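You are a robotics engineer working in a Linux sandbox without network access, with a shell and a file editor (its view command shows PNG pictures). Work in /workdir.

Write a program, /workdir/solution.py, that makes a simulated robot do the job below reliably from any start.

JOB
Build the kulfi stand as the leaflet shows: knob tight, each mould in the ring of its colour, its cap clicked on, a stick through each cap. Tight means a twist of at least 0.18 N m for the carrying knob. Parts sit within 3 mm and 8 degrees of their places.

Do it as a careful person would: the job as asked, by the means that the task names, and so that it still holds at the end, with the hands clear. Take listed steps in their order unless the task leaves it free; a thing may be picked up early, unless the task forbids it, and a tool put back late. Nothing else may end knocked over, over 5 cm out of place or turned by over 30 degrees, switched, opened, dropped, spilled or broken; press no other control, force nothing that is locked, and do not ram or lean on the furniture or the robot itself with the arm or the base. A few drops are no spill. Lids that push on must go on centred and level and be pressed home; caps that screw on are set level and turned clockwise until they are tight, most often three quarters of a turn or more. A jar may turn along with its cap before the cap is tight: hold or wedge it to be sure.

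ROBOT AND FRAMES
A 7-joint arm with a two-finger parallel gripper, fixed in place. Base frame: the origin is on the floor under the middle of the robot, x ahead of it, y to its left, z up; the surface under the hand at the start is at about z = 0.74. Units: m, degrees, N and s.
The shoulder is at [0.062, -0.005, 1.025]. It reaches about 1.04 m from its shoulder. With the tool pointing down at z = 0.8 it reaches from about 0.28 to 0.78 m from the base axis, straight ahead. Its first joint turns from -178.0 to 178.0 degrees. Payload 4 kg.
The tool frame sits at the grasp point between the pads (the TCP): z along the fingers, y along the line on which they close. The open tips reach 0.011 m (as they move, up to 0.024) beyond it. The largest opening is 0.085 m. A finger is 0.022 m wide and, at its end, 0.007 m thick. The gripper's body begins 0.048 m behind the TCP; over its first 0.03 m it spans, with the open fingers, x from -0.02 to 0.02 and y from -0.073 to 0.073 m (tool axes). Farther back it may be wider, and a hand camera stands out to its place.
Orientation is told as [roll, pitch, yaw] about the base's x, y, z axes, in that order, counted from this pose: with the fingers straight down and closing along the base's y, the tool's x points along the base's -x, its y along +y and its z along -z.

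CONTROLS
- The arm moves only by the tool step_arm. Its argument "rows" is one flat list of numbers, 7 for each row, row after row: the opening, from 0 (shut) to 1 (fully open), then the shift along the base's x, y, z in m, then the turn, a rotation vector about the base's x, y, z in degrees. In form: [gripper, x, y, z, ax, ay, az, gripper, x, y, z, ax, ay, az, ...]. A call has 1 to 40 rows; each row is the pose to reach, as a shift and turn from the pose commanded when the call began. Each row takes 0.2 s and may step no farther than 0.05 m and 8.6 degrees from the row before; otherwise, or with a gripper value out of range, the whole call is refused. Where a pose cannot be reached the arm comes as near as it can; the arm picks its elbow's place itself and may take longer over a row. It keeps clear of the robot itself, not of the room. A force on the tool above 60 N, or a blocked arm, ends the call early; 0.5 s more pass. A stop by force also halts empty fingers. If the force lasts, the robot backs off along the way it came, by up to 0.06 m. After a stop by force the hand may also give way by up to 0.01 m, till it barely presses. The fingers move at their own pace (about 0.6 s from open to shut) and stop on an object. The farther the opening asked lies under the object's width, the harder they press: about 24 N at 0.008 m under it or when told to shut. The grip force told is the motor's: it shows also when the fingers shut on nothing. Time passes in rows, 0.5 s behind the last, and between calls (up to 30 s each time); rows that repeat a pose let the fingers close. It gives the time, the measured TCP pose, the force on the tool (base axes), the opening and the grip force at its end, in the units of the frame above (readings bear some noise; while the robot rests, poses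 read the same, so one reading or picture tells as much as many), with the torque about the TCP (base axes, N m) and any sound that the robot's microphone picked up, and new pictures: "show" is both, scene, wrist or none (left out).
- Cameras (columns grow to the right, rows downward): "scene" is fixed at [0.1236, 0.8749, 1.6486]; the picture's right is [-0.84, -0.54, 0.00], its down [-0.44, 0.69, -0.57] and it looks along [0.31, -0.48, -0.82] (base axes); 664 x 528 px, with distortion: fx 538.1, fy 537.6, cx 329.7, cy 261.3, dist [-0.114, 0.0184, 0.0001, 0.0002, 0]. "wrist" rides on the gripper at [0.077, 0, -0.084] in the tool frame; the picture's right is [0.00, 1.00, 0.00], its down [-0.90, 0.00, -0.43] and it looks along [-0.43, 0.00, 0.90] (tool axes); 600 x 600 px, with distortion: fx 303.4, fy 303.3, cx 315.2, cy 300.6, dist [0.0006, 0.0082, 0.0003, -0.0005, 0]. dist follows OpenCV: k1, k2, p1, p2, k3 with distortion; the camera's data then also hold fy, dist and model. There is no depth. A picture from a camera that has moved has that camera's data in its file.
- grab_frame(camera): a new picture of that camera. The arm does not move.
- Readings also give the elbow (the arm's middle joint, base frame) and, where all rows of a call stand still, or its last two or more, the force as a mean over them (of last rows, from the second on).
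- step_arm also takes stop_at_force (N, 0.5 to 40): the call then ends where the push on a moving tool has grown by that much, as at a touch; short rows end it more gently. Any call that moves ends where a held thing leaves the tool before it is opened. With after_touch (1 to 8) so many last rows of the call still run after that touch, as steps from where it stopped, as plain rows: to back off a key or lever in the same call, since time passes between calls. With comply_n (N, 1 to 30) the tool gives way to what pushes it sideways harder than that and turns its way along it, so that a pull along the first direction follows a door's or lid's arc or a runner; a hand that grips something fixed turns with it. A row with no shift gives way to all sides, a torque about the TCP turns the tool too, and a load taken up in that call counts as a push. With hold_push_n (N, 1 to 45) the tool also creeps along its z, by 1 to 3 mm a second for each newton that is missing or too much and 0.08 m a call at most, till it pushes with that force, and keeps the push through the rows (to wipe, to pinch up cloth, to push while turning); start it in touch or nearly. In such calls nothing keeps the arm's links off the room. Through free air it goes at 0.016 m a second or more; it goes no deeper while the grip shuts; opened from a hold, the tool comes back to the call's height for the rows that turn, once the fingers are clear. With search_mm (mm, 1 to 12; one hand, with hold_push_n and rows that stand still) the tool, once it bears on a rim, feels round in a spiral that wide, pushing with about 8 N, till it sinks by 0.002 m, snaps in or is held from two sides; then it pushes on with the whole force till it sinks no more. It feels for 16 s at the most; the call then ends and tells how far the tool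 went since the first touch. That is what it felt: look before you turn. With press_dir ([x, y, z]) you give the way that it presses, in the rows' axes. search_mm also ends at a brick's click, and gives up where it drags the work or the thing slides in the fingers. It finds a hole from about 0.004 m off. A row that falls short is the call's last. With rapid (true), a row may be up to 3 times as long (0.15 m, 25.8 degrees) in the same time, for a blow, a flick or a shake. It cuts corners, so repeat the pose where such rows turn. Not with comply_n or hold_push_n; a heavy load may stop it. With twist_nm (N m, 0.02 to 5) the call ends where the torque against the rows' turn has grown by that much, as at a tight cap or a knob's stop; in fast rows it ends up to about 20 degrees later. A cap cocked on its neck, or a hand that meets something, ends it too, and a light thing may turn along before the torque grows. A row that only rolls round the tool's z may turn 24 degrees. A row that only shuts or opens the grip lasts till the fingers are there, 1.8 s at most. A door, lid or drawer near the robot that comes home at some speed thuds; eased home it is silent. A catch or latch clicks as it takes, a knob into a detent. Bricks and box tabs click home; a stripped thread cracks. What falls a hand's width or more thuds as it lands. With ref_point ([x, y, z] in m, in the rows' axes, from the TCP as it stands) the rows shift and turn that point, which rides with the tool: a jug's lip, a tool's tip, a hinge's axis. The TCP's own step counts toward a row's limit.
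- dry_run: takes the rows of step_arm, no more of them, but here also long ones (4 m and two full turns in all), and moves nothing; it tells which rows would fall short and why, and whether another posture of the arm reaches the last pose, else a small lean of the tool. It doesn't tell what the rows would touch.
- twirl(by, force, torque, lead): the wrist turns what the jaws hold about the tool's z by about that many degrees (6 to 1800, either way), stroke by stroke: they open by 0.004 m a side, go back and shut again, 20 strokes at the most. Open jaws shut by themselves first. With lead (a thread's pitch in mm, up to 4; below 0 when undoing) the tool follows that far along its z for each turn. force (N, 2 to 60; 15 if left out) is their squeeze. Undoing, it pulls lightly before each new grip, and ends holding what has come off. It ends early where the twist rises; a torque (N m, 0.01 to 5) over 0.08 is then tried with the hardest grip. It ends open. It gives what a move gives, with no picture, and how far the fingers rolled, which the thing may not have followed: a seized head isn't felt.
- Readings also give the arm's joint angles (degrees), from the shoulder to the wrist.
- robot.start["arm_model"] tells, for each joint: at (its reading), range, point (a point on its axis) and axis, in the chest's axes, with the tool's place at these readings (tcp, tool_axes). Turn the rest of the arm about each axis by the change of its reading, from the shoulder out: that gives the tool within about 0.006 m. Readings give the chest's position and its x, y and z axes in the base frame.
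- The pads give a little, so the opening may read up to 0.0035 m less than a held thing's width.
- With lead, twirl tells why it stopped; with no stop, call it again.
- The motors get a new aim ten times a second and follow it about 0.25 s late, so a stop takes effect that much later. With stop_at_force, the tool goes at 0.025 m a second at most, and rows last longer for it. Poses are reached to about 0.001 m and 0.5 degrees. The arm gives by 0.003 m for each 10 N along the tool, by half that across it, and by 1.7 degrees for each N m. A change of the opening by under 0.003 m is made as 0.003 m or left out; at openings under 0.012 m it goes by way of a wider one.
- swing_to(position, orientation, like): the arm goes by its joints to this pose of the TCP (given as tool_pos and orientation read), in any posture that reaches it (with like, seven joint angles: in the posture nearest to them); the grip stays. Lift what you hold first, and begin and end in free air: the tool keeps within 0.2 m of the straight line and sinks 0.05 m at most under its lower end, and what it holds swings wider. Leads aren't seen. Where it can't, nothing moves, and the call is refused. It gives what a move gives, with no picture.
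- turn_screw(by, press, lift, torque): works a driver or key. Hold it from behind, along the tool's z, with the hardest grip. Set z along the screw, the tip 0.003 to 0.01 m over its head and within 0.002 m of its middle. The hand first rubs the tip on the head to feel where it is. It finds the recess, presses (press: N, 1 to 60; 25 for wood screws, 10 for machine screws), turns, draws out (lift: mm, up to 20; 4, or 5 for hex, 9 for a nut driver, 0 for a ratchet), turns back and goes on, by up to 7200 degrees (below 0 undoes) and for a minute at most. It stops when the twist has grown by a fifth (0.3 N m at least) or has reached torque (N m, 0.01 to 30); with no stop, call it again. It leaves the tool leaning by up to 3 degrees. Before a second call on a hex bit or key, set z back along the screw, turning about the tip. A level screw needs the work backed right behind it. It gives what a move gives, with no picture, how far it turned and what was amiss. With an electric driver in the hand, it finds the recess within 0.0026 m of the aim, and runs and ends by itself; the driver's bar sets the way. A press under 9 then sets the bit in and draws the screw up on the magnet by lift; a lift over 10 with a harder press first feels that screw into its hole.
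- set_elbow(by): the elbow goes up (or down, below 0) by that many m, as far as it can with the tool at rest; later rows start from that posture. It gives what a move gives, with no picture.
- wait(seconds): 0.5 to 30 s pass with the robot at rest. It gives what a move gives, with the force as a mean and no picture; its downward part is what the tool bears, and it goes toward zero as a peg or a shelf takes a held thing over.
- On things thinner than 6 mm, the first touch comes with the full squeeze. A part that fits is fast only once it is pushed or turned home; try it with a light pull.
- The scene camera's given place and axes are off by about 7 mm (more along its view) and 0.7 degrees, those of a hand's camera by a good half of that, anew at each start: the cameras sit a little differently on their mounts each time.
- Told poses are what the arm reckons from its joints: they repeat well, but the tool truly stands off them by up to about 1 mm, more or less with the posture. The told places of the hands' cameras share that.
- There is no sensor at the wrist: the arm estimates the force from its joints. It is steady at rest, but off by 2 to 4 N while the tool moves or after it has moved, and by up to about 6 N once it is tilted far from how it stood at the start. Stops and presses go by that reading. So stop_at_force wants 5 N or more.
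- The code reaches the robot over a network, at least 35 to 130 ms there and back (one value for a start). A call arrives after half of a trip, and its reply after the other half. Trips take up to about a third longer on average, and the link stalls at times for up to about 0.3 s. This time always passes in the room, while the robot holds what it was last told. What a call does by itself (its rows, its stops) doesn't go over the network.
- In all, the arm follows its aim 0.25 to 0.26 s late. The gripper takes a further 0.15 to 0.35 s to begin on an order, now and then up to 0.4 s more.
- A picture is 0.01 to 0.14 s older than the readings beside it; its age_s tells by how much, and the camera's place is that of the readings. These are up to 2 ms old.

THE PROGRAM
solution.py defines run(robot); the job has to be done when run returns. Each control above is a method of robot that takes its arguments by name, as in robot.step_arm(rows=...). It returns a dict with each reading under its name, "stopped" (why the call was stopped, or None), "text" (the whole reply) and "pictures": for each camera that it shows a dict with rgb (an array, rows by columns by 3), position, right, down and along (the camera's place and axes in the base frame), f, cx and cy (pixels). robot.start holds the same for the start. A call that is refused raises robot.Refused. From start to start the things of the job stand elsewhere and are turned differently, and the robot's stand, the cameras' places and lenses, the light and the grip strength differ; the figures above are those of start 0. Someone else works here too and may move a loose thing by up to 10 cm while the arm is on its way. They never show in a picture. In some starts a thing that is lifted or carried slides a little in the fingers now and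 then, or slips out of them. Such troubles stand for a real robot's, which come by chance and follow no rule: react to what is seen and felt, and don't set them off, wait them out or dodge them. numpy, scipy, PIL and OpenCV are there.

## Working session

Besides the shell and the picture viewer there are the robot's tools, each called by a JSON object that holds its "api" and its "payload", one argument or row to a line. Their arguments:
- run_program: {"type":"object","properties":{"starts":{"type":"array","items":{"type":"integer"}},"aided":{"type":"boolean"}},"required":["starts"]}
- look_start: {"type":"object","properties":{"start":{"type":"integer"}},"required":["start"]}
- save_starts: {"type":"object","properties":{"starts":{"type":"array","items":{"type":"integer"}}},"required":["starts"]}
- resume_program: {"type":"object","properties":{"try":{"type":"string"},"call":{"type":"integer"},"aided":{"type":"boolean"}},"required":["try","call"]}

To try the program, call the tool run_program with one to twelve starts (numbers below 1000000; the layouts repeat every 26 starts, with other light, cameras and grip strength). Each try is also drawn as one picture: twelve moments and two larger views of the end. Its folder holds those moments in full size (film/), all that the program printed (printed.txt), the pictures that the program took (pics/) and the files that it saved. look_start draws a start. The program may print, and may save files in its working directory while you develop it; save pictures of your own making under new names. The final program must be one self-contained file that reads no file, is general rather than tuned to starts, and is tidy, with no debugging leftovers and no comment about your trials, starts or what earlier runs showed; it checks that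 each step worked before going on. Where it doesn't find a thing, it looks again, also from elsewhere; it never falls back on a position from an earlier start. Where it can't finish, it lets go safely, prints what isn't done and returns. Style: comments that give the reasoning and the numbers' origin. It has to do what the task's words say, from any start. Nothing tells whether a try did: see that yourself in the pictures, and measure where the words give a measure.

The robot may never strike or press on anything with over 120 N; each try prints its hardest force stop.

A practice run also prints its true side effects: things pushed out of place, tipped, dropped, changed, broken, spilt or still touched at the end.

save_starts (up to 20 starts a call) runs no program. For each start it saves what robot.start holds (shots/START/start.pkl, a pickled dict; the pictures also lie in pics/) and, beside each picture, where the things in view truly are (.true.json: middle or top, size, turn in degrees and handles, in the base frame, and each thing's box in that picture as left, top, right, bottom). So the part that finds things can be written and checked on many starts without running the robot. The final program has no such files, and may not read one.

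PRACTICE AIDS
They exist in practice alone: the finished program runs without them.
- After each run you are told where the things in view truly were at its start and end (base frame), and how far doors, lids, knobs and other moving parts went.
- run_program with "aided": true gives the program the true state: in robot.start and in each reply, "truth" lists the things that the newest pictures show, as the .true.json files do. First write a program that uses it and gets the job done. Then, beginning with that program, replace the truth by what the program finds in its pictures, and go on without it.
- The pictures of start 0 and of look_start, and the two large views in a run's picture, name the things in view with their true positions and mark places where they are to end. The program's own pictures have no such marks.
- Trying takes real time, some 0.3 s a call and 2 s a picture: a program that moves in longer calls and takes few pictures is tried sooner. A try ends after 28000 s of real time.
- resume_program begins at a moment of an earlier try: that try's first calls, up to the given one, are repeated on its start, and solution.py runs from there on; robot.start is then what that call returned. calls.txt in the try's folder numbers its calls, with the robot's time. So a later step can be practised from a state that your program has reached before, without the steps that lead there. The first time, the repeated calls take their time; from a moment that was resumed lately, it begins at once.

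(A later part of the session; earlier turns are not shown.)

```bash
cd /workdir && cat src/30_view.py src/40_shape.py src/42_parts.py src/44_hand.py
```

```text
# ---------------------------------------------------------------- pictures

class Mount:
    """Where the wrist camera sits on the tool: as told, and the correction that calibration finds."""

    def __init__(self):
        self.samples = []
        self.told = np.eye(4)
        self.correction = np.eye(4)
        self.grey = None  # the table's colour as this camera shows it

    def note(self, tool, camera):
        # The tool's angles are told to 0.1 degrees only, so the told mount is averaged.
        self.samples.append(inverse(tool) @ camera)
        mean = np.mean(self.samples, axis=0)
        self.told = pose(mean[:3, 3], Rotation.from_matrix(mean[:3, :3]).as_matrix())

    @property
    def true(self):
        return self.told @ self.correction


class View:
    """One picture with the place of its camera."""

    def __init__(self, picture, mount=None, width=None):
        self.rgb = np.ascontiguousarray(picture["rgb"])
        axes = np.array([picture["right"], picture["down"], picture["along"]]).T
        self.told = pose(picture["position"], Rotation.from_matrix(axes).as_matrix())
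        self.focal = np.array([picture["f"], picture.get("fy", picture["f"])])
        self.centre = np.array([picture["cx"], picture["cy"]])
        self.dist = np.array(picture.get("dist", np.zeros(5)), float)
        self.mount, self.width = mount, width
        self.maps = {}
        self.hidden_by = []  # what the hand held
        self.masked = []  # the same, where nothing of interest lies in front of it
        self.range = self.focal[0] * 1.9 * MM  # farther off, a pixel is too coarse for the small parts

    @property
    def camera(self):
        return self.told if self.mount is None else self.told @ self.mount.correction

    @property
    def eye(self):
        return self.camera[:3, 3]

    @property
    def tool(self):
        return self.told @ inverse(self.mount.told)

    def pixels(self, local):
        """Pixels of points in the camera's frame; NaN behind it and where the lens model folds over."""
        depth = np.where(local[..., 2] > 5 * MM, local[..., 2], np.nan)
        x, y = local[..., 0] / depth, local[..., 1] / depth
        r2 = x * x + y * y
        k1, k2, p1, p2, k3 = self.dist.tolist()
        radial = np.where(r2 < 2.5, 1 + r2 * (k1 + r2 * (k2 + r2 * k3)), np.nan)
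        return np.stack([x * radial + 2 * p1 * x * y + p2 * (r2 + 2 * x * x),
                         y * radial + 2 * p2 * x * y + p1 * (r2 + 2 * y * y)], -1) * self.focal + self.centre

    def project(self, points):
        return self.pixels(apply(inverse(self.camera), points))


def sample(image, pixels, outside=0.0):
    """The image's values at an array of pixels of any shape, between the pixels' centres."""
    flat = np.nan_to_num(pixels.reshape(-1, 2), nan=-9.0).astype(np.float32)
    count = len(flat)
    flat = np.vstack([flat, np.zeros((512 - count % 512, 2), np.float32)])  # remap wants a short-sided grid
    values = cv2.remap(image, flat.reshape(-1, 512, 2), None, cv2.INTER_LINEAR, borderValue=[outside] * 4)
    return values.reshape(len(flat), *image.shape[2:])[:count].reshape(pixels.shape[:-1] + image.shape[2:])


def cells(image, pixels):
    """Rows and columns of the nearest pixels; the border's where they lie outside."""
    nearest = np.clip(np.nan_to_num(pixels) + 0.5, 0, np.float32(image.shape[1::-1]) - 1).astype(np.int32)
    return nearest[..., 1], nearest[..., 0]


def pick(image, pixels):
    return image[cells(image, pixels)]
# ---------------------------------------------------------------- shapes

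def loop(size, height, square, at=(0, 0)):
    """Points round a circle or a square, with the outward direction at each."""
    if square:
        out = np.repeat([X, Y, -X, -Y], 7, axis=0)
        points = size * (out + np.cross(Z, out) * np.tile(np.linspace(-0.75, 0.75, 7), 4)[:, None])
    else:
        count = int(np.clip(size / (0.5 * MM), 20, 100))
        out = np.array([towards(angle) for angle in np.linspace(0, 360, count, endpoint=False)])
        points = size * out
    return points + [*at, height], out


class Solid:
    """A convex piece round the z axis, round or square. Its profile is (half width, height) in mm, upwards."""

    def __init__(self, *profile, square=False):
        self.profile = np.array(profile) * MM
        self.square = square
        steps = unit(np.diff(self.profile, axis=0))
        self.slopes = np.vstack([[0, -1], np.c_[steps[:, 1], -steps[:, 0]], [0, 1]])  # the faces' normals
        sides = [towards(angle) for angle in np.arange(0, 360, 90 if square else 15 if profile[0][0] < 30 else 9)]
        planes = [[*(slope[0] * side + slope[1] * Z), slope @ corner]
                  for slope, corner in zip(self.slopes[1:-1], self.profile) for side in sides]
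        self.planes = np.array(planes + [[0, 0, -1, -self.profile[0, 1]], [0, 0, 1, self.profile[-1, 1]]])

    def creases(self):
        """Rows of point, tangent and the normals of the two faces that meet there."""
        rows = []
        for (size, height), below, above in zip(self.profile, self.slopes, self.slopes[1:]):
            points, out = loop(size, height, self.square)
            rows += zip(points, np.cross(Z, out), below[0] * out + below[1] * Z, above[0] * out + above[1] * Z)
        if self.square:
            size, (low, high) = self.profile[:, 0].max(), self.profile[[0, -1], 1]
            for a, b in ((X, Y), (Y, -X), (-X, -Y), (-Y, X)):
                rows += [(size * (a + b) + z * Z, Z, a, b) for z in np.arange(low + 2 * MM, high - MM, 2 * MM)]
        return rows

    def flanks(self, eye):
        """Where the sight from eye grazes the round sides: arrays of point, tangent and normal."""
        found = []
        for low, high, slope in zip(self.profile, self.profile[1:], self.slopes[1:]):
            count = min(int(norm(high - low) / (2 * MM)), 25)
            cosine = (slope @ low - slope[1] * eye[2]) / (slope[0] * np.hypot(eye[0], eye[1]) + 1e-12)
            if self.square or count == 0 or abs(cosine) >= 1:
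                continue
            line = low + (high - low) * (np.arange(count)[:, None] + 0.5) / count
            for side in (-1, 1):
                plane = np.array([towards(heading(eye) + side * np.degrees(np.arccos(cosine))), Z])
                rows = np.empty((count, 3, 3))
                rows[:, 0], rows[:, 1], rows[:, 2] = line @ plane, unit(high - low) @ plane, slope @ plane
                found.append(rows)
        return found

    def crossing(self, eye, points, grow=0.0):
        """Where each ray from eye (0) through a point (1) enters the piece; infinity where it misses."""
        speed = (points - eye) @ self.planes[:, :3].T
        times = (self.planes[:, 3] + grow - self.planes[:, :3] @ eye) / np.where(speed == 0, 1e-12, speed)
        enter = np.where(speed < 0, times, 0).max(1)
        return np.where(enter < np.where(speed >= 0, times, np.inf).min(1), enter, np.inf)

    def distance(self, points):
        """From the surface, below zero inside. Off a corner it is too small, which is the safe side."""
        wide = np.abs(points[..., :2]).max(-1) if self.square else np.hypot(points[..., 0], points[..., 1])
        corners = np.vstack([self.profile[:1], self.profile])
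        return (np.stack([wide, points[..., 2]], -1) @ self.slopes.T - (self.slopes * corners).sum(1)).max(-1)

    def surface(self):
        spacing = 4 * MM
        outline = np.vstack([[0, self.profile[0, 1]], self.profile, [0, self.profile[-1, 1]]])
        points = []
        for a, b in zip(outline, outline[1:]):
            for size, height in np.linspace(a, b, int(norm(b - a) / spacing) + 1, endpoint=False):
                angles = np.linspace(0, 2 * np.pi, 8 * int(0.8 * size / spacing + 1), endpoint=False)
                out = np.c_[np.cos(angles), np.sin(angles)]
                if self.square:
                    out /= np.abs(out).max(1, keepdims=True)
                points.append(np.c_[size * out, np.full(len(out), height)])
        return np.vstack(points)


def mark(size, height, facing=1, square=False, at=(0, 0)):
    """A hole's lip or a printed line on a face that looks up (1) or down (-1), in mm, as rows like creases."""
    points, out = loop(size * MM, height * MM, square, np.array(at) * MM)
    return [(point, cross(Z, way), facing * Z, facing * Z) for point, way in zip(points, out)]


class Shape:
    """A part's form. Its origin is the middle of its underside, and z is up in the finished stand.

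    hollow: radius and depth, in mm, of a recess in the underside.
    """

    def __init__(self, solids, marks=(), hollow=(0, 0)):
        self.solids, self.hollow = solids, np.array(hollow) * MM
        self.creases = np.array([row for solid in solids for row in solid.creases()] + sum(marks, []))
        bend = (self.creases[:, 2] * self.creases[:, 3]).sum(1)
        self.plain = (bend < 0.5) | (bend > 1 - 1e-9)  # sharp corners and marks show without being outline
        centred = np.abs((self.creases[:, 0] * self.creases[:, 1]).sum(1)) < 1e-9
        self.round = ndimage.binary_opening(centred, np.ones(5))  # those that look the same at any spin
        self.keyed = not self.round.all()
        self.height = max(solid.profile[-1, 1] for solid in solids)
        self.radius = max(solid.profile[:, 0].max() for solid in solids)
        self.middle = self.height / 2 * Z
        self.bound = np.hypot(self.radius, self.height / 2)
        self.surface = np.vstack([solid.surface for solid in solids])

    def distance(self, points):
        return np.min([solid.distance(points) for solid in self.solids], axis=0)

    def crossing(self, eye, points, grow=0.0):
        return np.min([solid.crossing(eye, points, grow) for solid in self.solids], axis=0)

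    def edges(self, eye, round_only=False):
        """The edges seen from eye: points, and directions across them (outwards at an outline)."""
        point, tangent, first, second = self.creases.transpose(1, 0, 2)
        front = ((eye - point) * first).sum(1) > 0, ((eye - point) * second).sum(1) > 0
        shown = (front[0] != front[1]) | (front[0] & self.plain)
        if round_only:
            shown &= self.round
        rows = np.concatenate([np.stack([point, tangent, first + second], 1)[shown]]
                              + [flank for solid in self.solids for flank in solid.flanks(eye)])
        met = self.crossing(eye, rows[:, 0], -0.4 * MM)
        entry = eye + np.minimum(met, 1)[:, None] * (rows[:, 0] - eye)
        in_hollow = (norm(entry[:, :2]) < self.hollow[0]) & (entry[:, 2] < 0.5 * MM) & (rows[:, 0, 2] <= self.hollow[1])
        rows = rows[(met > 1) | in_hollow]
        points = rows[:, 0]
        across = unit(np.cross(rows[:, 1], points - eye))
        across *= np.where((across * rows[:, 2]).sum(1) < 0, -1, 1)[:, None]
        return points, across
# The parts' sizes in mm were measured by fitting these models to close pictures from several sides.
RING_OFFSET = 36.0  # the rings' middles lie this far along both sides of the square post
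RING_PLACES = [(RING_OFFSET * x, RING_OFFSET * y) for x, y in ((1, 1), (1, -1), (-1, -1), (-1, 1))]
STAND = Shape([Solid((78, 2.5), (80, 4.4), (80, 7.4), (78, 10)), Solid((8.85, 10), (8.85, 58), square=True),
               Solid((5.9, 58), (5.9, 74.2), square=True), Solid((4.9, 74.2), (4.9, 118.2)),
               Solid((4.05, 118.2), (4.05, 132))], [mark(78, 10)])
DISH = Shape([Solid((72.9, 0), (72.9, 6.4)), Solid((13.85, 4), (13.85, 18), square=True)],
             [mark(70.25, 6.4), mark(9.6, 18, square=True)])
PLATE = Shape([Solid((79.8, 0), (79.8, 5)), Solid((12.8, 5), (12.8, 18.8))],
              [mark(6.5, 18.8, square=True)] + [mark(size, 5, at=at) for at in RING_PLACES for size in (22.5, 26.85)])
SPACER = Shape([Solid((8.85, 0), (8.85, 42.6))], [mark(size, *end) for size in (5.75, 8.42) for end in ((42.6, 1), (0, -1))])
KNOB = Shape([Solid((9.5, 0), (9.5, 13)), Solid((9.5, 13), (16.3, 17), (16.3, 29), (14.05, 32))],
             [mark(4.6, 0, -1), mark(14.05, 32)])
MOULD = Shape([Solid((10.85, 0), (20.3, 43.5), (20.3, 72))], [mark(17.55, 72)])
CAP = Shape([Solid((23.45, 0), (23.75, 11.2)), Solid((7.45, 11.2), (7.45, 18.8))],
            [mark(3.1, 18.5), mark(21, 0, -1), mark(21, 8.5, -1), mark(3.1, 8.5, -1)], hollow=(21, 8.5))
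STICK = Shape([Solid((2, 0), (2.7, 1), (2.7, 124), (2, 125))])
HOLDER = Shape([Solid((8.7, 0), (8.7, 26.5))])  # the wooden socket that a stick waits in
COLOURS = ("blue", "green", "yellow", "red")  # the plate's rings, in the order of RING_PLACES


class Part:
    """A thing of the job. Seen from any side, each of its paints lies within paint_gap of its middle."""

    def __init__(self, name, shape, paints=("edge",), paint_gap=11 * MM):
        self.name, self.shape, self.paints, self.paint_gap = name, shape, paints, paint_gap
        self.pose = self.carrier = self.seat = self.gates = None

    def on(self, carrier, height, gates, at=(0, 0)):
        """Its place in the carrier's frame, in mm. Gates are the heights where it has to get past an edge."""
        self.carrier, self.seat = carrier, pose(np.array([*at, height]) * MM)
        self.gates = (np.array(gates) - height) * MM
        return self

    @property
    def middle(self):
        return apply(self.pose, self.shape.middle)

    @property
    def tilt(self):
        return angle_between(self.pose[:3, 2], Z)

    @property
    def plain(self):
        """Whether it is of one colour all over."""
        return len(self.paints) == 1 and self.paints[0] != "edge"

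    def at(self, frame):
        other = copy.copy(self)
        other.pose = frame
        return other


def seat_of(part):
    """Where the part belongs, given where its carrier is: plumb under the carrier's edge that it meets first."""
    seat = part.carrier.pose @ part.seat
    return turned_about(seat, apply(seat, part.gates[0] * Z), shortest_turn(seat[:3, 2], Z))


def off_seat(part):
    """How far the part's middle is from its place on its carrier."""
    return norm(part.middle - apply(part.carrier.pose @ part.seat, part.shape.middle))


def is_set_on(part):
    """Whether the part sits upright over its seat and is past its first gate."""
    offset = part.pose[:3, 3] - seat_of(part)[:3, 3]
    return norm(offset[:2]) < 5 * MM and -5 * MM < offset[2] < part.gates[0] - 1.5 * MM and part.tilt < 8


def stands_in_holder(part):
    return part.shape is STICK and part.tilt < 10 and part.pose[2, 3] < BOARD_Z + HOLDER.height + 5 * MM


def holder_of(stick):
    return Part("holder", HOLDER).at(pose([*apply(stick.pose, 13 * MM * Z)[:2], BOARD_Z]))


def sockets_beside(holders, away):
    """Points on top of the four low rings and the peg that share a board with the holders. Wood on wood, they show
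    too faintly to be searched for; their places (mm from the holders' middle) and sizes have 1.5 mm to spare."""
    places = np.array([holder.pose[:3, 3] for holder in holders])
    across = cross(np.linalg.svd(places - places.mean(0))[2][0], Z)
    loops = [loop(size * MM, 9 * MM, False, (185 * MM, (52.5 - 70 * n) * MM)) for n in range(4) for size in (12.5, 19)]
    loops += [loop(6.5 * MM, height * MM, False, (0, -97.5 * MM)) for height in (8, 16)]
    board = pose(places.mean(0), turn(Z, heading(across * (across @ away))))
    return apply(board, np.vstack([points for points, _ in loops]))


def parts_of_the_job():
    """In the leaflet's order."""
    stand = Part("stand", STAND)
    dish = Part("drip dish", DISH, ("slate",), 13 * MM).on(stand, 10, (132, 58))
    plate = Part("holder plate", PLATE, COLOURS, 36 * MM).on(stand, 58, (132, 118.2, 74.2))
    spacer = Part("spacer tube", SPACER).on(stand, 76.8, (132, 118.2))
    knob = Part("knob", KNOB, ("black",), 1 * MM).on(stand, 119.4, (132,))
    moulds = [Part(f"{colour} mould", MOULD, (colour,), 1 * MM).on(plate, -44, (5, -36), at)
              for colour, at in zip(COLOURS, RING_PLACES)]
    caps = [Part(f"{colour} cap", CAP, (colour,), 1 * MM).on(mould, 64, (72,)) for colour, mould in zip(COLOURS, moulds)]
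    sticks = [Part(f"stick for the {cap.name}", STICK, ("edge", "wood"), 4 * MM).on(cap, -61, (19.2,)) for cap in caps]
    return [stand, dish, plate, spacer, knob, *moulds, *caps, *sticks]
# ---------------------------------------------------------------- the hand

FAR = 20 * MM  # room that is ample


def link_end(width):
    """A finger swings on a 57.5 mm link; this is the link's run along the tool's y and z."""
    out = width / 2 - 5.65 * MM
    return np.array([out, np.sqrt((57.5 * MM) ** 2 - out ** 2)])


def fingertip(width):
    """How far the tips reach beyond the TCP: 11 mm when open, 24 mm when nearly shut."""
    return link_end(width)[1] - 33 * MM


class Hand:
    """The gripper at one opening, with camera and wrist, as boxes with rounded edges in the tool's frame."""

    def __init__(self, width):
        self.boxes = []
        half, tip = width / 2 / MM, fingertip(width) / MM
        self.tips = np.array([[0, half + 3.6, tip], [0, -half - 3.6, tip]]) * MM
        pivot = np.array([13.2, -77.5])
        knuckle = pivot + link_end(width) / MM
        swing = heading(link_end(width)) - heading(link_end(0.0853))
        crank = [30.6, -83.5] + 31.7 * towards(swing - 6.8)[:2]
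        for a, b, half_x, half_y in (((half + 3.6, tip - 37.5), (half + 3.6, tip), 11, 3.6),  # pad
                                     ((half + 9, tip - 38), (half + 5.5, tip - 5), 8, 4.5),  # its back
                                     ((half + 9, tip - 36), (half + 30, tip - 52), 13.5, 8),  # finger joint
                                     (pivot, knuckle + 6 * unit(knuckle - pivot), 19.5, 6.5),  # inner link
                                     (crank + [0, -6], (half + 25.5, tip - 51), 13.5, 7)):  # outer link
            for side in (1, -1):
                self.add_bar([0, side * a[0], a[1]], [0, side * b[0], b[1]], half_x, half_y, rounding=3)
        self.fingers = len(self.boxes)
        self.add_bar([0, 0, -48], [0, 0, -70], 16, 22, rounding=3)  # palm
        self.add_bar([0, 0, -66], [0, 0, -90], 31, 40, rounding=5)  # its shoulders
        self.add_bar([0, 0, -66], [0, 0, -180], 38, 43, rounding=25)  # gripper's body
        self.add_bar([0, 0, -120], [0, 0, -360], 47, 47, rounding=45)  # wrist
        self.add_bar([77, 0, -83], [91, 0, -112], 18, 18, rounding=4)  # camera, with room for its mount's error
        self.add_bar([30, 0, -122], [85, 0, -100], 9, 12)  # its bracket
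        self.add_bar([30, 0, -157], [82, 0, -157], 24, 50, rounding=12)  # housing above the camera
        self.add_bar([-30, 0, -127], [-63, 0, -127], 22, 20)  # plug opposite
        signs = np.array(list(itertools.product((-1, 1), repeat=3)))
        self.corners = np.array([apply(frame, signs * (half - 0.3 * rounding)) for frame, half, rounding in self.boxes])

    def add_bar(self, a, b, half_x, half_y, rounding=0):
        a, b = np.array(a) * MM, np.array(b) * MM
        along = unit(b - a)
        x = X if a[0] == b[0] else cross(Y, along)
        frame = pose((a + b) / 2, np.array([x, cross(along, x), along]).T)
        self.boxes.append((frame, np.array([half_x * MM, half_y * MM, norm(b - a) / 2]), rounding * MM))

    def distances(self, points):
        """For each box, its distance from the nearest of the points: below zero if one is inside, FAR at most."""
        result = np.full(len(self.boxes), FAR)
        points = points[within(points, self.corners.reshape(-1, 3), FAR)]
        for index, (frame, half, rounding) in enumerate(self.boxes if len(points) else ()):
            near = points[within(points, self.corners[index], FAR + 0.3 * rounding)]
            if len(near):
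                over = np.abs((near - frame[:3, 3]) @ frame[:3, :3]) - (half - rounding)
                result[index] = (norm(np.maximum(over, 0)) + np.minimum(over.max(1), 0)).min() - rounding
        return np.minimum(result, FAR)


def within(points, corners, margin):
    return ((points > corners.min(0) - margin) & (points < corners.max(0) + margin)).all(1)


@functools.lru_cache(64)
def hand_at(width):
    return Hand(width)
```

```bash
cd /workdir && cat src/46_maps.py src/50_fit.py src/58_calib.py src/60_ground.py
```

```text
# ---------------------------------------------------------------- maps made from a picture

# Hue (degrees), saturation and value of each paint, once the table's grey has been scaled to 1.
PAINTS = {"red": ((-15, 18), (0.3, 2), (0.1, 9)), "green": ((95, 150), (0.24, 2), (0.08, 9)),
          "blue": ((205, 245), (0.3, 2), (0.1, 9)), "yellow": ((30, 62), (0.25, 2), (0.15, 9)),
          "wood": ((22, 50), (0.24, 0.72), (0.3, 9)), "slate": ((195, 232), (0.11, 0.3), (0.25, 1.1)),
          "black": ((-60, 300), (0, 0.4), (0, 0.5)), "grey": ((-60, 300), (0, 0.2), (0.5, 9))}
BAMBOO = (0.705, 0.572, 0.418)  # the shares of red, green and blue in a stick, in light and shade alike
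EDGE_WAYS = 8  # directions that edges are sorted into


def cached(make):
    """Keeps a map that is made from a view with that view."""
    def lookup(view, *arguments):
        key = (make.__name__, *arguments)
        if key not in view.maps:
            view.maps[key] = make(view, *arguments)
        return view.maps[key]
    return lookup


@cached
def smooth(view):
    return cv2.GaussianBlur(view.rgb.astype(np.float32), (0, 0), 0.6)


@cached
def open_sight(view):
    """1 where the picture is not covered by the hand."""
    free = np.zeros(view.rgb.shape[:2], np.uint8)
    free[1:-1, 1:-1] = 1
    if view.mount is not None:
        free[500:] = 0  # the palm
        hand = hand_at(view.width)
        for corners in hand.corners[:hand.fingers]:
            local = apply(inverse(view.mount.true), corners)
            pixels = local[:, :2] / np.maximum(local[:, 2:], 5 * MM) * view.focal + view.centre
            cv2.fillConvexPoly(free, cv2.convexHull(pixels.astype(np.int32)), 0)
    return cv2.erode(blanked(free, view, view.masked), np.ones((11, 11), np.uint8))


def blanked(mask, view, parts):
    mask = mask.copy()
    for part, solid in ((part, solid) for part in parts for solid in part.shape.solids):
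        outline = view.project(apply(part.pose, solid.surface))
        outline = outline[np.isfinite(outline).all(1)]
        if len(outline):
            cv2.fillConvexPoly(mask, cv2.convexHull(outline.astype(np.int32)), 0)
    return mask


def in_sight(view, points, blockers=()):
    """Which points the view shows, past the hand and past the given parts."""
    seen = sample(open_sight(view), view.project(points)) > 0
    eye, middle = view.eye, points.mean(0)
    spread = norm(points - middle).max()
    for other in [*blockers, *view.hidden_by]:
        share = np.clip((other.middle - eye) @ (middle - eye) / norm(middle - eye) ** 2, 0, 1)
        if seen.any() and norm(eye + share * (middle - eye) - other.middle) < spread + other.shape.bound:
            back = inverse(other.pose)
            seen &= other.shape.crossing(apply(back, eye), apply(back, points), 0.5 * MM) > 0.985
    return seen


def table_grey(views):
    """The table's colour: it is the greenest of the large grey things."""
    pixels = np.vstack([cv2.blur(view.rgb.astype(float), (7, 7))[::4, ::4].reshape(-1, 3) for view in views])
    greys = pixels[(np.ptp(pixels, axis=1) < 0.22 * pixels.max(1)) & (pixels.max(1) > 70)]
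    tints = greys / greys[:, 1:2]
    table = np.argsort(tints @ [0.7, 0, 0.3])[:len(greys) * 3 // 10]
    return np.median(greys[table, 1]) * np.median(tints[table], axis=0)


def balanced(view):
    """The picture, scaled so that the table is 1 in each colour."""
    return smooth(view) / np.float32(table_grey([view]) if view.mount is None else view.mount.grey)


@cached
def hues(view):
    hsv = cv2.cvtColor(balanced(view) * np.float32([0.98, 1.05, 1.03]), cv2.COLOR_RGB2HSV)  # its tint put back
    hsv[..., 0] = (hsv[..., 0] + 60) % 360 - 60
    return hsv


@cached
def edge_ways(view):
    """For each pixel on an edge, the direction across it in steps of 180 / EDGE_WAYS degrees; elsewhere NaN."""
    soft = cv2.GaussianBlur(smooth(view), (0, 0), 0.6)
    dx, dy = cv2.Sobel(soft, cv2.CV_32F, 1, 0), cv2.Sobel(soft, cv2.CV_32F, 0, 1)
    edges = cv2.Canny(dx.astype(np.int16), dy.astype(np.int16), 20, 36, L2gradient=True) > 0
    double = np.arctan2(2 * (dx * dy).sum(2), (dx * dx - dy * dy).sum(2))
    return np.where(edges, double * EDGE_WAYS / (2 * np.pi), np.nan).astype(np.float16)


@cached
def edge_gaps(view):
    """For each direction, the distance to the nearest edge of that direction, in quarter pixels."""
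    ways = edge_ways(view).astype(np.float32)
    return np.array([np.minimum(4 * gaps(np.abs(wrap(ways - way, EDGE_WAYS)) < 0.9), 255)
                     for way in range(EDGE_WAYS)], np.uint8)


def gaps(mask):
    return np.minimum(cv2.distanceTransform(np.uint8(~mask), cv2.DIST_L2, 5), 120)


def painted(view, paint):
    if paint == "edge":
        return np.isfinite(edge_ways(view))
    hsv = hues(view)
    mask = cv2.inRange(hsv, *np.array(PAINTS[paint], float).T) > 0
    if paint == "yellow":  # wood is duller and redder; glare dulls the yellow, but leaves its hue
        mask &= hsv[..., 1] + 0.04 * (hsv[..., 0] - 34) > 0.78
    return cv2.medianBlur(np.uint8(mask), 3) > 0


@cached
def paint_gaps(view, paint):
    """Pixels to the nearest of that paint; within it, less than zero by the way to its border."""
    mask = painted(view, paint)
    return np.int8(np.round(gaps(mask) - gaps(~mask)))
# ---------------------------------------------------------------- fitting shapes to pictures

CHANCE = 0.25  # share of a shape's edges that clutter meets by chance


class Match:
    """Edge points of a thing at a pose, each paired with the picture's best edge within reach pixels across it."""

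    def __init__(self, view, frame, local, across, reach):
        self.view, self.local, self.pixels = view, local, view.project(apply(frame, local))
        self.scale = view.focal[0] / norm(frame[:3, 3] - view.eye)
        along = unit(np.cross(across, local - apply(inverse(frame), view.eye)))
        tangents = unit(view.project(apply(frame, local + 1e-4 * along)) - self.pixels)
        self.normals = tangents[:, ::-1] * [1, -1]
        outwards = view.project(apply(frame, local + 1e-4 * across)) - self.pixels
        self.normals *= np.sign((outwards * self.normals).sum(1))[:, None]

        steps = np.arange(-reach - 1, reach + 1.1, 0.5)
        spots = (self.pixels[:, None, None] + steps[None, :, None, None] * self.normals[:, None, None]
                 + np.array([-1.2, 0, 1.2])[None, None, :, None] * tangents[:, None, None])
        profile = sample(smooth(view), spots).mean(2)
        slope = norm(profile[:, :-2] - profile[:, 2:])
        before, peak, after = slope[:, :-2], slope[:, 1:-1], slope[:, 2:]
        merit = np.sqrt(peak) * np.exp(-(steps[2:-2] / reach) ** 2) * (peak >= before) * (peak > after)
        best = np.arange(len(local)), merit.argmax(1)
        bend = np.minimum(before - 2 * peak + after, -1e-6)
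        self.offsets = steps[2:-2][best[1]] + np.clip(0.25 * (before - after) / bend, -0.5, 0.5)[best]
        # Grain makes slopes of about 3 grey levels a pixel; from 10 on an edge counts fully.
        self.weights = np.clip((peak[best] - 3) / 7, 0, 1) * (merit[best] > 0)

    @classmethod
    def of_part(cls, part, view, reach, blockers=()):
        local, across = part.shape.edges(apply(inverse(part.pose), view.eye))
        seen = in_sight(view, apply(part.pose, local), blockers)
        match = cls(view, part.pose, local[seen], across[seen], reach)
        match.share = seen.mean()
        return match

    def misses(self, frame):
        """In pixels, were the part at that pose."""
        moved = self.view.project(apply(frame, self.local)) - self.pixels
        return np.nan_to_num((moved * self.normals).sum(1) - self.offsets)

    def trust(self, frame, reach):
        """Weights for the misses: edges are good to 0.3 px, but a view counts as 25 separate edges at most."""
        weights = self.weights / (1 + (self.misses(frame) / (0.35 * reach)) ** 2) ** 2
        return np.sqrt(weights / max(1, weights.sum() / 25)) / 0.3

    def support(self, slack=0.8):
        """How well each edge is met. From close by, the shapes' own errors of some 0.3 mm add to the slack."""
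        return self.weights * np.exp(-0.5 * self.offsets ** 2 / (slack ** 2 + (0.3 * MM * self.scale) ** 2))

    def hits(self, frames, slack):
        """For many poses at once: about how many of the edges would be met within slack pixels."""
        some = slice(None, None, len(self.local) // 120 + 1)
        points = self.local[some] @ frames[:, :3, :3].swapaxes(1, 2) + frames[:, None, :3, 3]
        ways = np.round(np.nan_to_num(heading(self.normals[some].T)) * EDGE_WAYS / 180).astype(int) % EDGE_WAYS
        off = edge_gaps(self.view)[(ways, *cells(self.view.rgb, self.view.project(points)))] / 4
        return np.maximum(1 - (off / slack) ** 2, 0).sum(1) * some.step


def cast_about(merit):
    """The six values of best merit, up to about 2.5 off: random guesses, ever closer round the best so far."""
    rng, best = np.random.default_rng(0), np.zeros((10, 6))
    for size, slack in ((1.1, 5), (0.45, 3.5), (0.2, 2.5), (0.1, 2)):
        guesses = np.vstack([best, np.repeat(best, 70, axis=0) + rng.normal(0, size, (700, 6))])
        best = guesses[np.argsort(-merit(guesses, slack) * np.exp(-0.01 * norm(guesses) ** 2))[:10]]
    return best[0]


def gauss_newton(misses, weights, values, rounds=2):
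    """Reweighted least squares on values that are scaled to be about 1 off at most."""
    for _ in range(rounds):
        here, scale = misses(values), weights(values)
        slopes = np.array([misses(values + 1e-3 * step) - here for step in np.eye(len(values))]) * scale / 1e-3
        values = values - np.linalg.solve(slopes @ slopes.T + np.eye(len(values)), slopes @ (here * scale) + values)
    return values


class Fit:
    """Moves a part, with any riders that are fixed to it, until the edges lie on those of the views.

    spread: how far off it may be, in mm along and degrees about the axes (the base's, if none are given).
    With wide, the nearest edges need not be the right ones, and the whole spread is searched first.
    """

    def __init__(self, part, views, spread, blockers=(), axes=None, pivot=None, riders=(), wide=False):
        anchor = pose(part.middle if pivot is None else pivot, axes)
        spread, values = np.array(spread, float), np.zeros(7)
        group = [part, *riders]

        def motion(x):
            return anchor @ small_pose(x[:6] * spread) @ inverse(anchor)

        def match(reach):
            moved = [one.at(motion(values) @ one.pose) for one in group]
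            return [(one, Match.of_part(now, view, reach, [*blockers, *(other for other in moved if other is not now)]))
                    for one, now in zip(group, moved) for view in views]

        def misses(x):  # the last value lets all outlines grow a little, as blur and bloom make them
            move = motion(x)
            return np.concatenate([found.misses(move @ one.pose) + 0.2 * x[6] for one, found in pairs])

        def merit(guesses, slack):
            motions = np.array([motion(guess) for guess in guesses])
            return sum(found.hits(motions @ one.pose, slack) for one, found in pairs)

        if wide:
            pairs = match(2)
            values[:6] = cast_about(merit)
        for reach in (3, 2, 1.5):
            pairs = match(reach)
            values = gauss_newton(
                misses, lambda x: np.concatenate([found.trust(motion(x) @ one.pose, reach) for one, found in pairs]),
                values)
        self.change = values[:6] * spread
        self.pose = motion(values) @ part.pose
        if not part.shape.keyed:  # a spin about its own axis does not show, so none is made up
            self.pose[:3, :3] = shortest_turn(part.pose[:3, 2], self.pose[:3, 2]) @ part.pose[:3, :3]
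        self.part, self.motion = part.at(self.pose), self.pose @ inverse(part.pose)
        self.matches = [found for _, found in match(2)]
        self.seen, self.support = self.evidence(views)

    def evidence(self, views):
        """How much these views show, in whole views of one part, and what share of those edges is met."""
        matches = [found for found in self.matches if found.view in views]
        support = np.concatenate([found.support() for found in matches])
        return sum(found.share for found in matches), support.sum() / (len(support) + 3)


def track(part, views, usual, unusual, blockers=(), **how):
    """The fit within the usual spread, unless one within the unusual is clearly better: the more so, the less is seen."""
    near, far = Fit(part, views, usual, blockers, **how), Fit(part, views, unusual, blockers, wide=True, **how)
    near.other, far.other = far, near
    return far if far.support > near.support + 0.08 / np.clip(near.seen, 0.1, 0.8) else near


def colour_slopes(view, points):
    """Along a line of points: the change of each colour per pixel, and the steps in pixels."""
    pixels = view.project(points)
    steps = np.gradient(pixels, axis=0)
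    return (sample(smooth(view), pixels + unit(steps)) - sample(smooth(view), pixels - unit(steps))) / 2, steps


def peaks(values):
    return values == ndimage.maximum_filter1d(values, 15)


def stick_slide(stick, view):
    """How far a held stick has slid along itself. Between the pads it is dark, up to where its upper end shows.

    The end's face may be lit or not, which moves its edge by 5 mm: a slide that is shorter is not told.
    """
    far_side = -unit(((view.eye - stick.middle) @ stick.pose[:3, :3]) * [1, 1, 0])
    slides = np.arange(-22, 4, 0.1) * MM
    slopes = colour_slopes(view, apply(stick.pose, STICK.radius * far_side + (STICK.height + slides[:, None]) * Z))[0]
    rise = slopes.max(1)
    ends = slides[peaks(rise) & (rise > max(8, 0.4 * rise.max()))]
    return ends[0] if len(ends) and norm(slopes[slides > -5 * MM]).max() < 10 else 0.0


def stick_swivel(stick, view, pivot):
    """How far a held stick has swivelled about the line on which the pads close.

    That leaves it on the same line in the picture, so its tip is looked for along that line: at an edge, with
    flanks and an even colour all the way from the fingertips up to it.
    """
    hinge, sight = view.tool[:3, 1], view.eye - stick.pose[:3, 3]
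    radius, height = STICK.solids[0].profile[1]
    tip = apply(stick.pose, radius * unit((sight @ stick.pose[:3, :3]) * [1, 1, 0]) + height * Z)
    if angle_between(sight, stick.pose[:3, 2]) > 58 or not in_sight(view, tip[None])[0]:
        return 0.0
    end_on = angle_between(tip - pivot, pivot - view.eye)
    angles = np.arange(-min(end_on, 22), 22, 0.1) * np.sign(cross(hinge, tip - pivot) @ sight)  # from the fingers outwards
    tips = np.array([pivot + turn(hinge, angle) @ (tip - pivot) for angle in angles])
    slope, steps = map(norm, colour_slopes(view, tips))
    flanks = np.mean([Match(view, np.eye(4), tips + radius * side, 0 * tips + side, 2).support(1.3)
                      for side in (hinge, -hinge)], axis=0)
    likeness = np.cumsum((flanks - 0.4 - 0.12 * np.maximum(slope - 3, 0)) * steps * in_sight(view, tips + 5 * MM * hinge))
    way = np.cumsum(steps)
    merit = np.interp(way - 3, way, likeness) + 2.5 * np.sqrt(np.minimum(slope, 25))  # an edge's blur is 3 px wide
    return angles[np.argmax(np.where(peaks(slope), merit - 0.2 * np.abs(angles), -np.inf))]


def stick_in_gap(stick, view):
    """The pose of a stick that points away from the camera, so that its tip shows only in the gap between the pads.

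    It was taken off the table by the pads' corners, which let it swing both ways. Its tip is a round edge, with
    bamboo all the way up to it.
    """
    hinge, tip, pivot = view.tool[:3, 1], apply(stick.pose, 1 * MM * Z), apply(stick.pose, 110 * MM * Z)
    end_on = angle_between(tip - pivot, pivot - view.eye)
    hinge = hinge * np.sign(cross(hinge, tip - pivot) @ (view.eye - tip))
    side = unit(cross(hinge, tip - pivot))
    swings = np.array(list(itertools.product(np.arange(max(4 - end_on, -15), 15, 0.2), np.arange(-2.4, 2.5, 0.15))))
    tips = pivot + Rotation.from_rotvec(swings @ [hinge, side], degrees=True).apply(tip - pivot)
    ends, root = view.project(tips), view.project(pivot)
    colours = sample(balanced(view), root + np.linspace(0, 1, 100)[:, None, None] * (ends - root))
    likeness = (np.exp(-(norm(unit(colours) - BAMBOO) / 0.1) ** 2) - 0.5).mean(0) * norm(ends - root)
    radius, outwards = STICK.radius * view.focal[0] / norm(tip - view.eye), heading(ends.mean(0) - root)
    rim = [norm(sample(smooth(view), ends + (radius + 1) * way) - sample(smooth(view), ends + (radius - 1) * way))
           for way in (towards(outwards + angle)[:2] for angle in range(-80, 81, 20))]
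    best = np.argmax(np.log(np.add(rim, 3)).mean(0) + 0.25 * likeness - np.abs(swings) @ [0.01, 0.03])
    return turned_about(stick.pose, pivot, turn(swings[best] @ [hinge, side], 1))
# ---------------------------------------------------------------- calibrating the wrist camera

# The open hand's outline as the camera sees it, for the finger on the +y side: each edge's two ends in the
# tool's frame (mm) and the way out across it. Pad's back edge, tip, flank and corner, finger's back, palm.
HAND_EDGES = (((-11, 42.6, -24), (-11, 42.6, 4), -X), ((-6, 42.6, 10.75), (5, 42.6, 10.75), Z),
              ((11, 48.97, 1), (11, 48.97, 4.5), Y), ((9.5, 44, 9.22), (9.5, 48, 9.22), Z),
              ((8.3, 55.05, -18), (8.3, 55.05, -8), Y), ((10.8, 9, -49.18), (10.8, 13.5, -49.18), Z))
MOUNT_SPREAD = np.array([4, 4, 4, 0.4, 0.4, 0.4])  # mm and degrees, as told


def calibrate_by_hand(views):
    """The mount is told some 4 mm off, and the parts fit to 0.5 mm: the hand's outline shows where it truly is."""
    mount, view = views[0].mount, copy.copy(views[0])
    view.rgb, view.maps = np.percentile([view.rgb for view in views], 70, axis=0), {}  # only the hand stays dark
    sides = list(itertools.product(HAND_EDGES, ((1, 1, 1), (1, -1, 1))))
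    points = np.vstack([np.linspace(a, b, 8) * side * MM for (a, b, _), side in sides])
    across = np.repeat([out * side for (_, _, out), side in sides], 8, axis=0)
    brightness = smooth(view).max(2)
    dark = brightness < 0.68 * np.median(brightness[300:450, 250:380])  # against the gap between the fingers
    outside = gaps(dark) - gaps(~dark)

    def tool_with(values):
        mount.correction = small_pose(values * MOUNT_SPREAD)
        return view.tool

    def off_outline(values):
        return sample(outside, view.project(apply(tool_with(values), points)))

    values = np.zeros(6)
    for _ in range(10):
        slopes = np.array([off_outline(values + 0.1 * step) - off_outline(values) for step in np.eye(6)[:3]]) / 0.1
        values[:3] -= np.linalg.lstsq(slopes.T, off_outline(values), rcond=None)[0]
    for reach in (3, 2, 1.5):
        match = Match(view, tool_with(values), points, across, reach)
        values = gauss_newton(lambda x: match.misses(tool_with(x)),
                              lambda x: 0.25 * match.trust(tool_with(x), reach), values)
    tool_with(values)


def calibrate_by_parts(views, parts):
    """Turns the mount about the TCP, which the hand has fixed, until all views agree on the parts' poses."""
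    mount = views[0].mount
    start = mount.true

    def poses(values):
        mount.correction = inverse(mount.told) @ pose(axes=turn(values[:3] * MOUNT_SPREAD[3:], 1)) @ start
        return [part.pose @ pose(3 * MM * shift) for part, shift in zip(parts, values[3:].reshape(-1, 3))]

    values = np.zeros(3 + 3 * len(parts))
    for reach in (5, 4, 3, 2, 1.5):
        groups = [[Match.of_part(part.at(frame), view, reach, [other for other in parts if other is not part])
                   for view in showing(part, views)] for part, frame in zip(parts, poses(values))]
        values = gauss_newton(
            lambda x: np.concatenate([m.misses(frame) for group, frame in zip(groups, poses(x)) for m in group]),
            lambda x: np.concatenate([m.trust(frame, reach) for group, frame in zip(groups, poses(x)) for m in group]),
            values)
    for part, frame in zip(parts, poses(values)):
        part.pose = frame
# ---------------------------------------------------------------- the table and what else is on it

CELL = 5 * MM


def seen_as(views, points, mask_of, parts=()):
    """For each point, how many views show it within the mask, and how many show it at all."""
    hits, counts = np.zeros(len(points)), np.zeros(len(points))
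    for view in views:
        free = blanked(open_sight(view), view, parts)
        cell = cells(view.rgb, view.project(points))
        hits += free[cell] * mask_of(view)[cell]
        counts += free[cell]
    return hits, counts


def wooden(view):
    return paint_gaps(view, "wood") < 0


@cached
def bare(view):
    """Where the table shows. It is some 4 % greener than the leaflet, the steel and the floor."""
    red, green, blue = np.moveaxis(cv2.GaussianBlur(balanced(view), (0, 0), 2.5), 2, 0)
    mask = (np.abs(green - 0.7 * red - 0.3 * blue) < 0.025 * green) & (np.abs(red - blue) < 0.07 * green)
    return cv2.morphologyEx(np.uint8(mask), cv2.MORPH_OPEN, np.ones((7, 7), np.uint8)) > 0


def patches(mask, least):
    """The cells, as (column, row), of each patch in the mask that is larger than least square metres."""
    labels, count = ndimage.label(ndimage.binary_opening(mask, np.ones((5, 5))))
    found = [np.argwhere(labels.T == label + 1).astype(np.int32) for label in range(count)]
    return [patch for patch in found if len(patch) * CELL ** 2 > least]


def board_cells(views, grid, parts=()):
    """The cells of a level grid that lie on a board: a rectangle of wood within the table's outline."""
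    def mostly(mask_of, share):
        hits, counts = seen_as(views, grid.reshape(-1, 3), mask_of, parts)
        return (hits > share * counts).reshape(grid.shape[:2])

    table, boards = patches(mostly(bare, 0.3), 0.05), np.zeros(grid.shape[:2], np.uint8)
    for patch in patches(ndimage.binary_closing(mostly(wooden, 0.45), iterations=2), 0.005) if table else ():
        if cv2.pointPolygonTest(cv2.convexHull(np.vstack(table)), patch.mean(0), True) * CELL > 0.03:
            cv2.fillConvexPoly(boards, np.round(cv2.boxPoints(cv2.minAreaRect(patch))).astype(np.int32), 1)
    return boards > 0


def work_area(views, kin):
    """The rectangle round the two boards, its x pointing away from the robot; None if no board shows."""
    grid = Region(pose([*kin.shoulder[:2], TABLE_Z]), (1.05, 1.05)).grid(CELL, BOARD_Z)
    boards = grid[board_cells(views, grid) & (norm(grid[..., :2] - kin.shoulder[:2]) > 0.28)]
    if not len(boards):
        return None
    middle, sides, angle = cv2.minAreaRect(boards[:, :2].astype(np.float32))
    away = kin.azimuth(middle) + wrap(angle + 90 * (sides[0] > sides[1]) - kin.azimuth(middle), 180)
    return Region(pose([*middle, TABLE_Z], turn(Z, away)), np.sort(sides) / 2)


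class Ground:
    """Heights of all that is not a part of the job: bare table, boards, and clutter such as leaflet and cloth."""

    STEEPEST = 1.45  # the leaflet leans back at 53 degrees

    def __init__(self, views, region, parts):
        self.region = region
        grid = region.grid(CELL, TABLE_Z)
        size = grid.shape[:2]
        table, shown = (count.reshape(size) for count in seen_as(views, grid.reshape(-1, 3), bare, parts))
        boards = board_cells(views, region.grid(CELL, BOARD_Z), parts)
        self.bare = (table > 0.15 * shown) & ~boards
        self.floor = np.where(ndimage.binary_erosion(boards, iterations=3), BOARD_Z, TABLE_Z)  # where that is certain

        # Clutter rises from its near edge, up to the lowest line of sight that passes over it on to the table.
        clutter = ndimage.binary_opening((shown > 0) & ~self.bare & ~boards & ~self.under(parts), np.ones((5, 5)))
        clutter = ndimage.binary_closing(clutter, np.ones((7, 7))) & (np.cumsum(self.bare, axis=0) > 10)
        row = np.indices(size)[0]
        rise = (self.STEEPEST * CELL * (row - 0.5 - np.maximum.accumulate(row * ~clutter)))[clutter]
        for height in np.arange(0.30, 0.015, -0.01):
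            passed, _ = seen_as(views, grid[clutter] + height * Z, bare)
            rise = np.where((passed > 0) | (height == 0.30), np.minimum(rise, height), rise)
        grid[boards, 2] = BOARD_Z
        grid[clutter, 2] += rise
        self.grid, self.boards, self.clutter = grid, grid[boards], grid[clutter]

    def cell(self, point):
        index = np.round((apply(inverse(self.region.frame), point)[..., :2] + self.region.half) / CELL).astype(int)
        return tuple(np.moveaxis(np.clip(index, 0, np.array(self.bare.shape) - 1), -1, 0))

    def under(self, parts):
        covered = np.zeros_like(self.bare)
        for part in parts:
            covered[self.cell(apply(part.pose, part.shape.surface))] = True
        return covered
```

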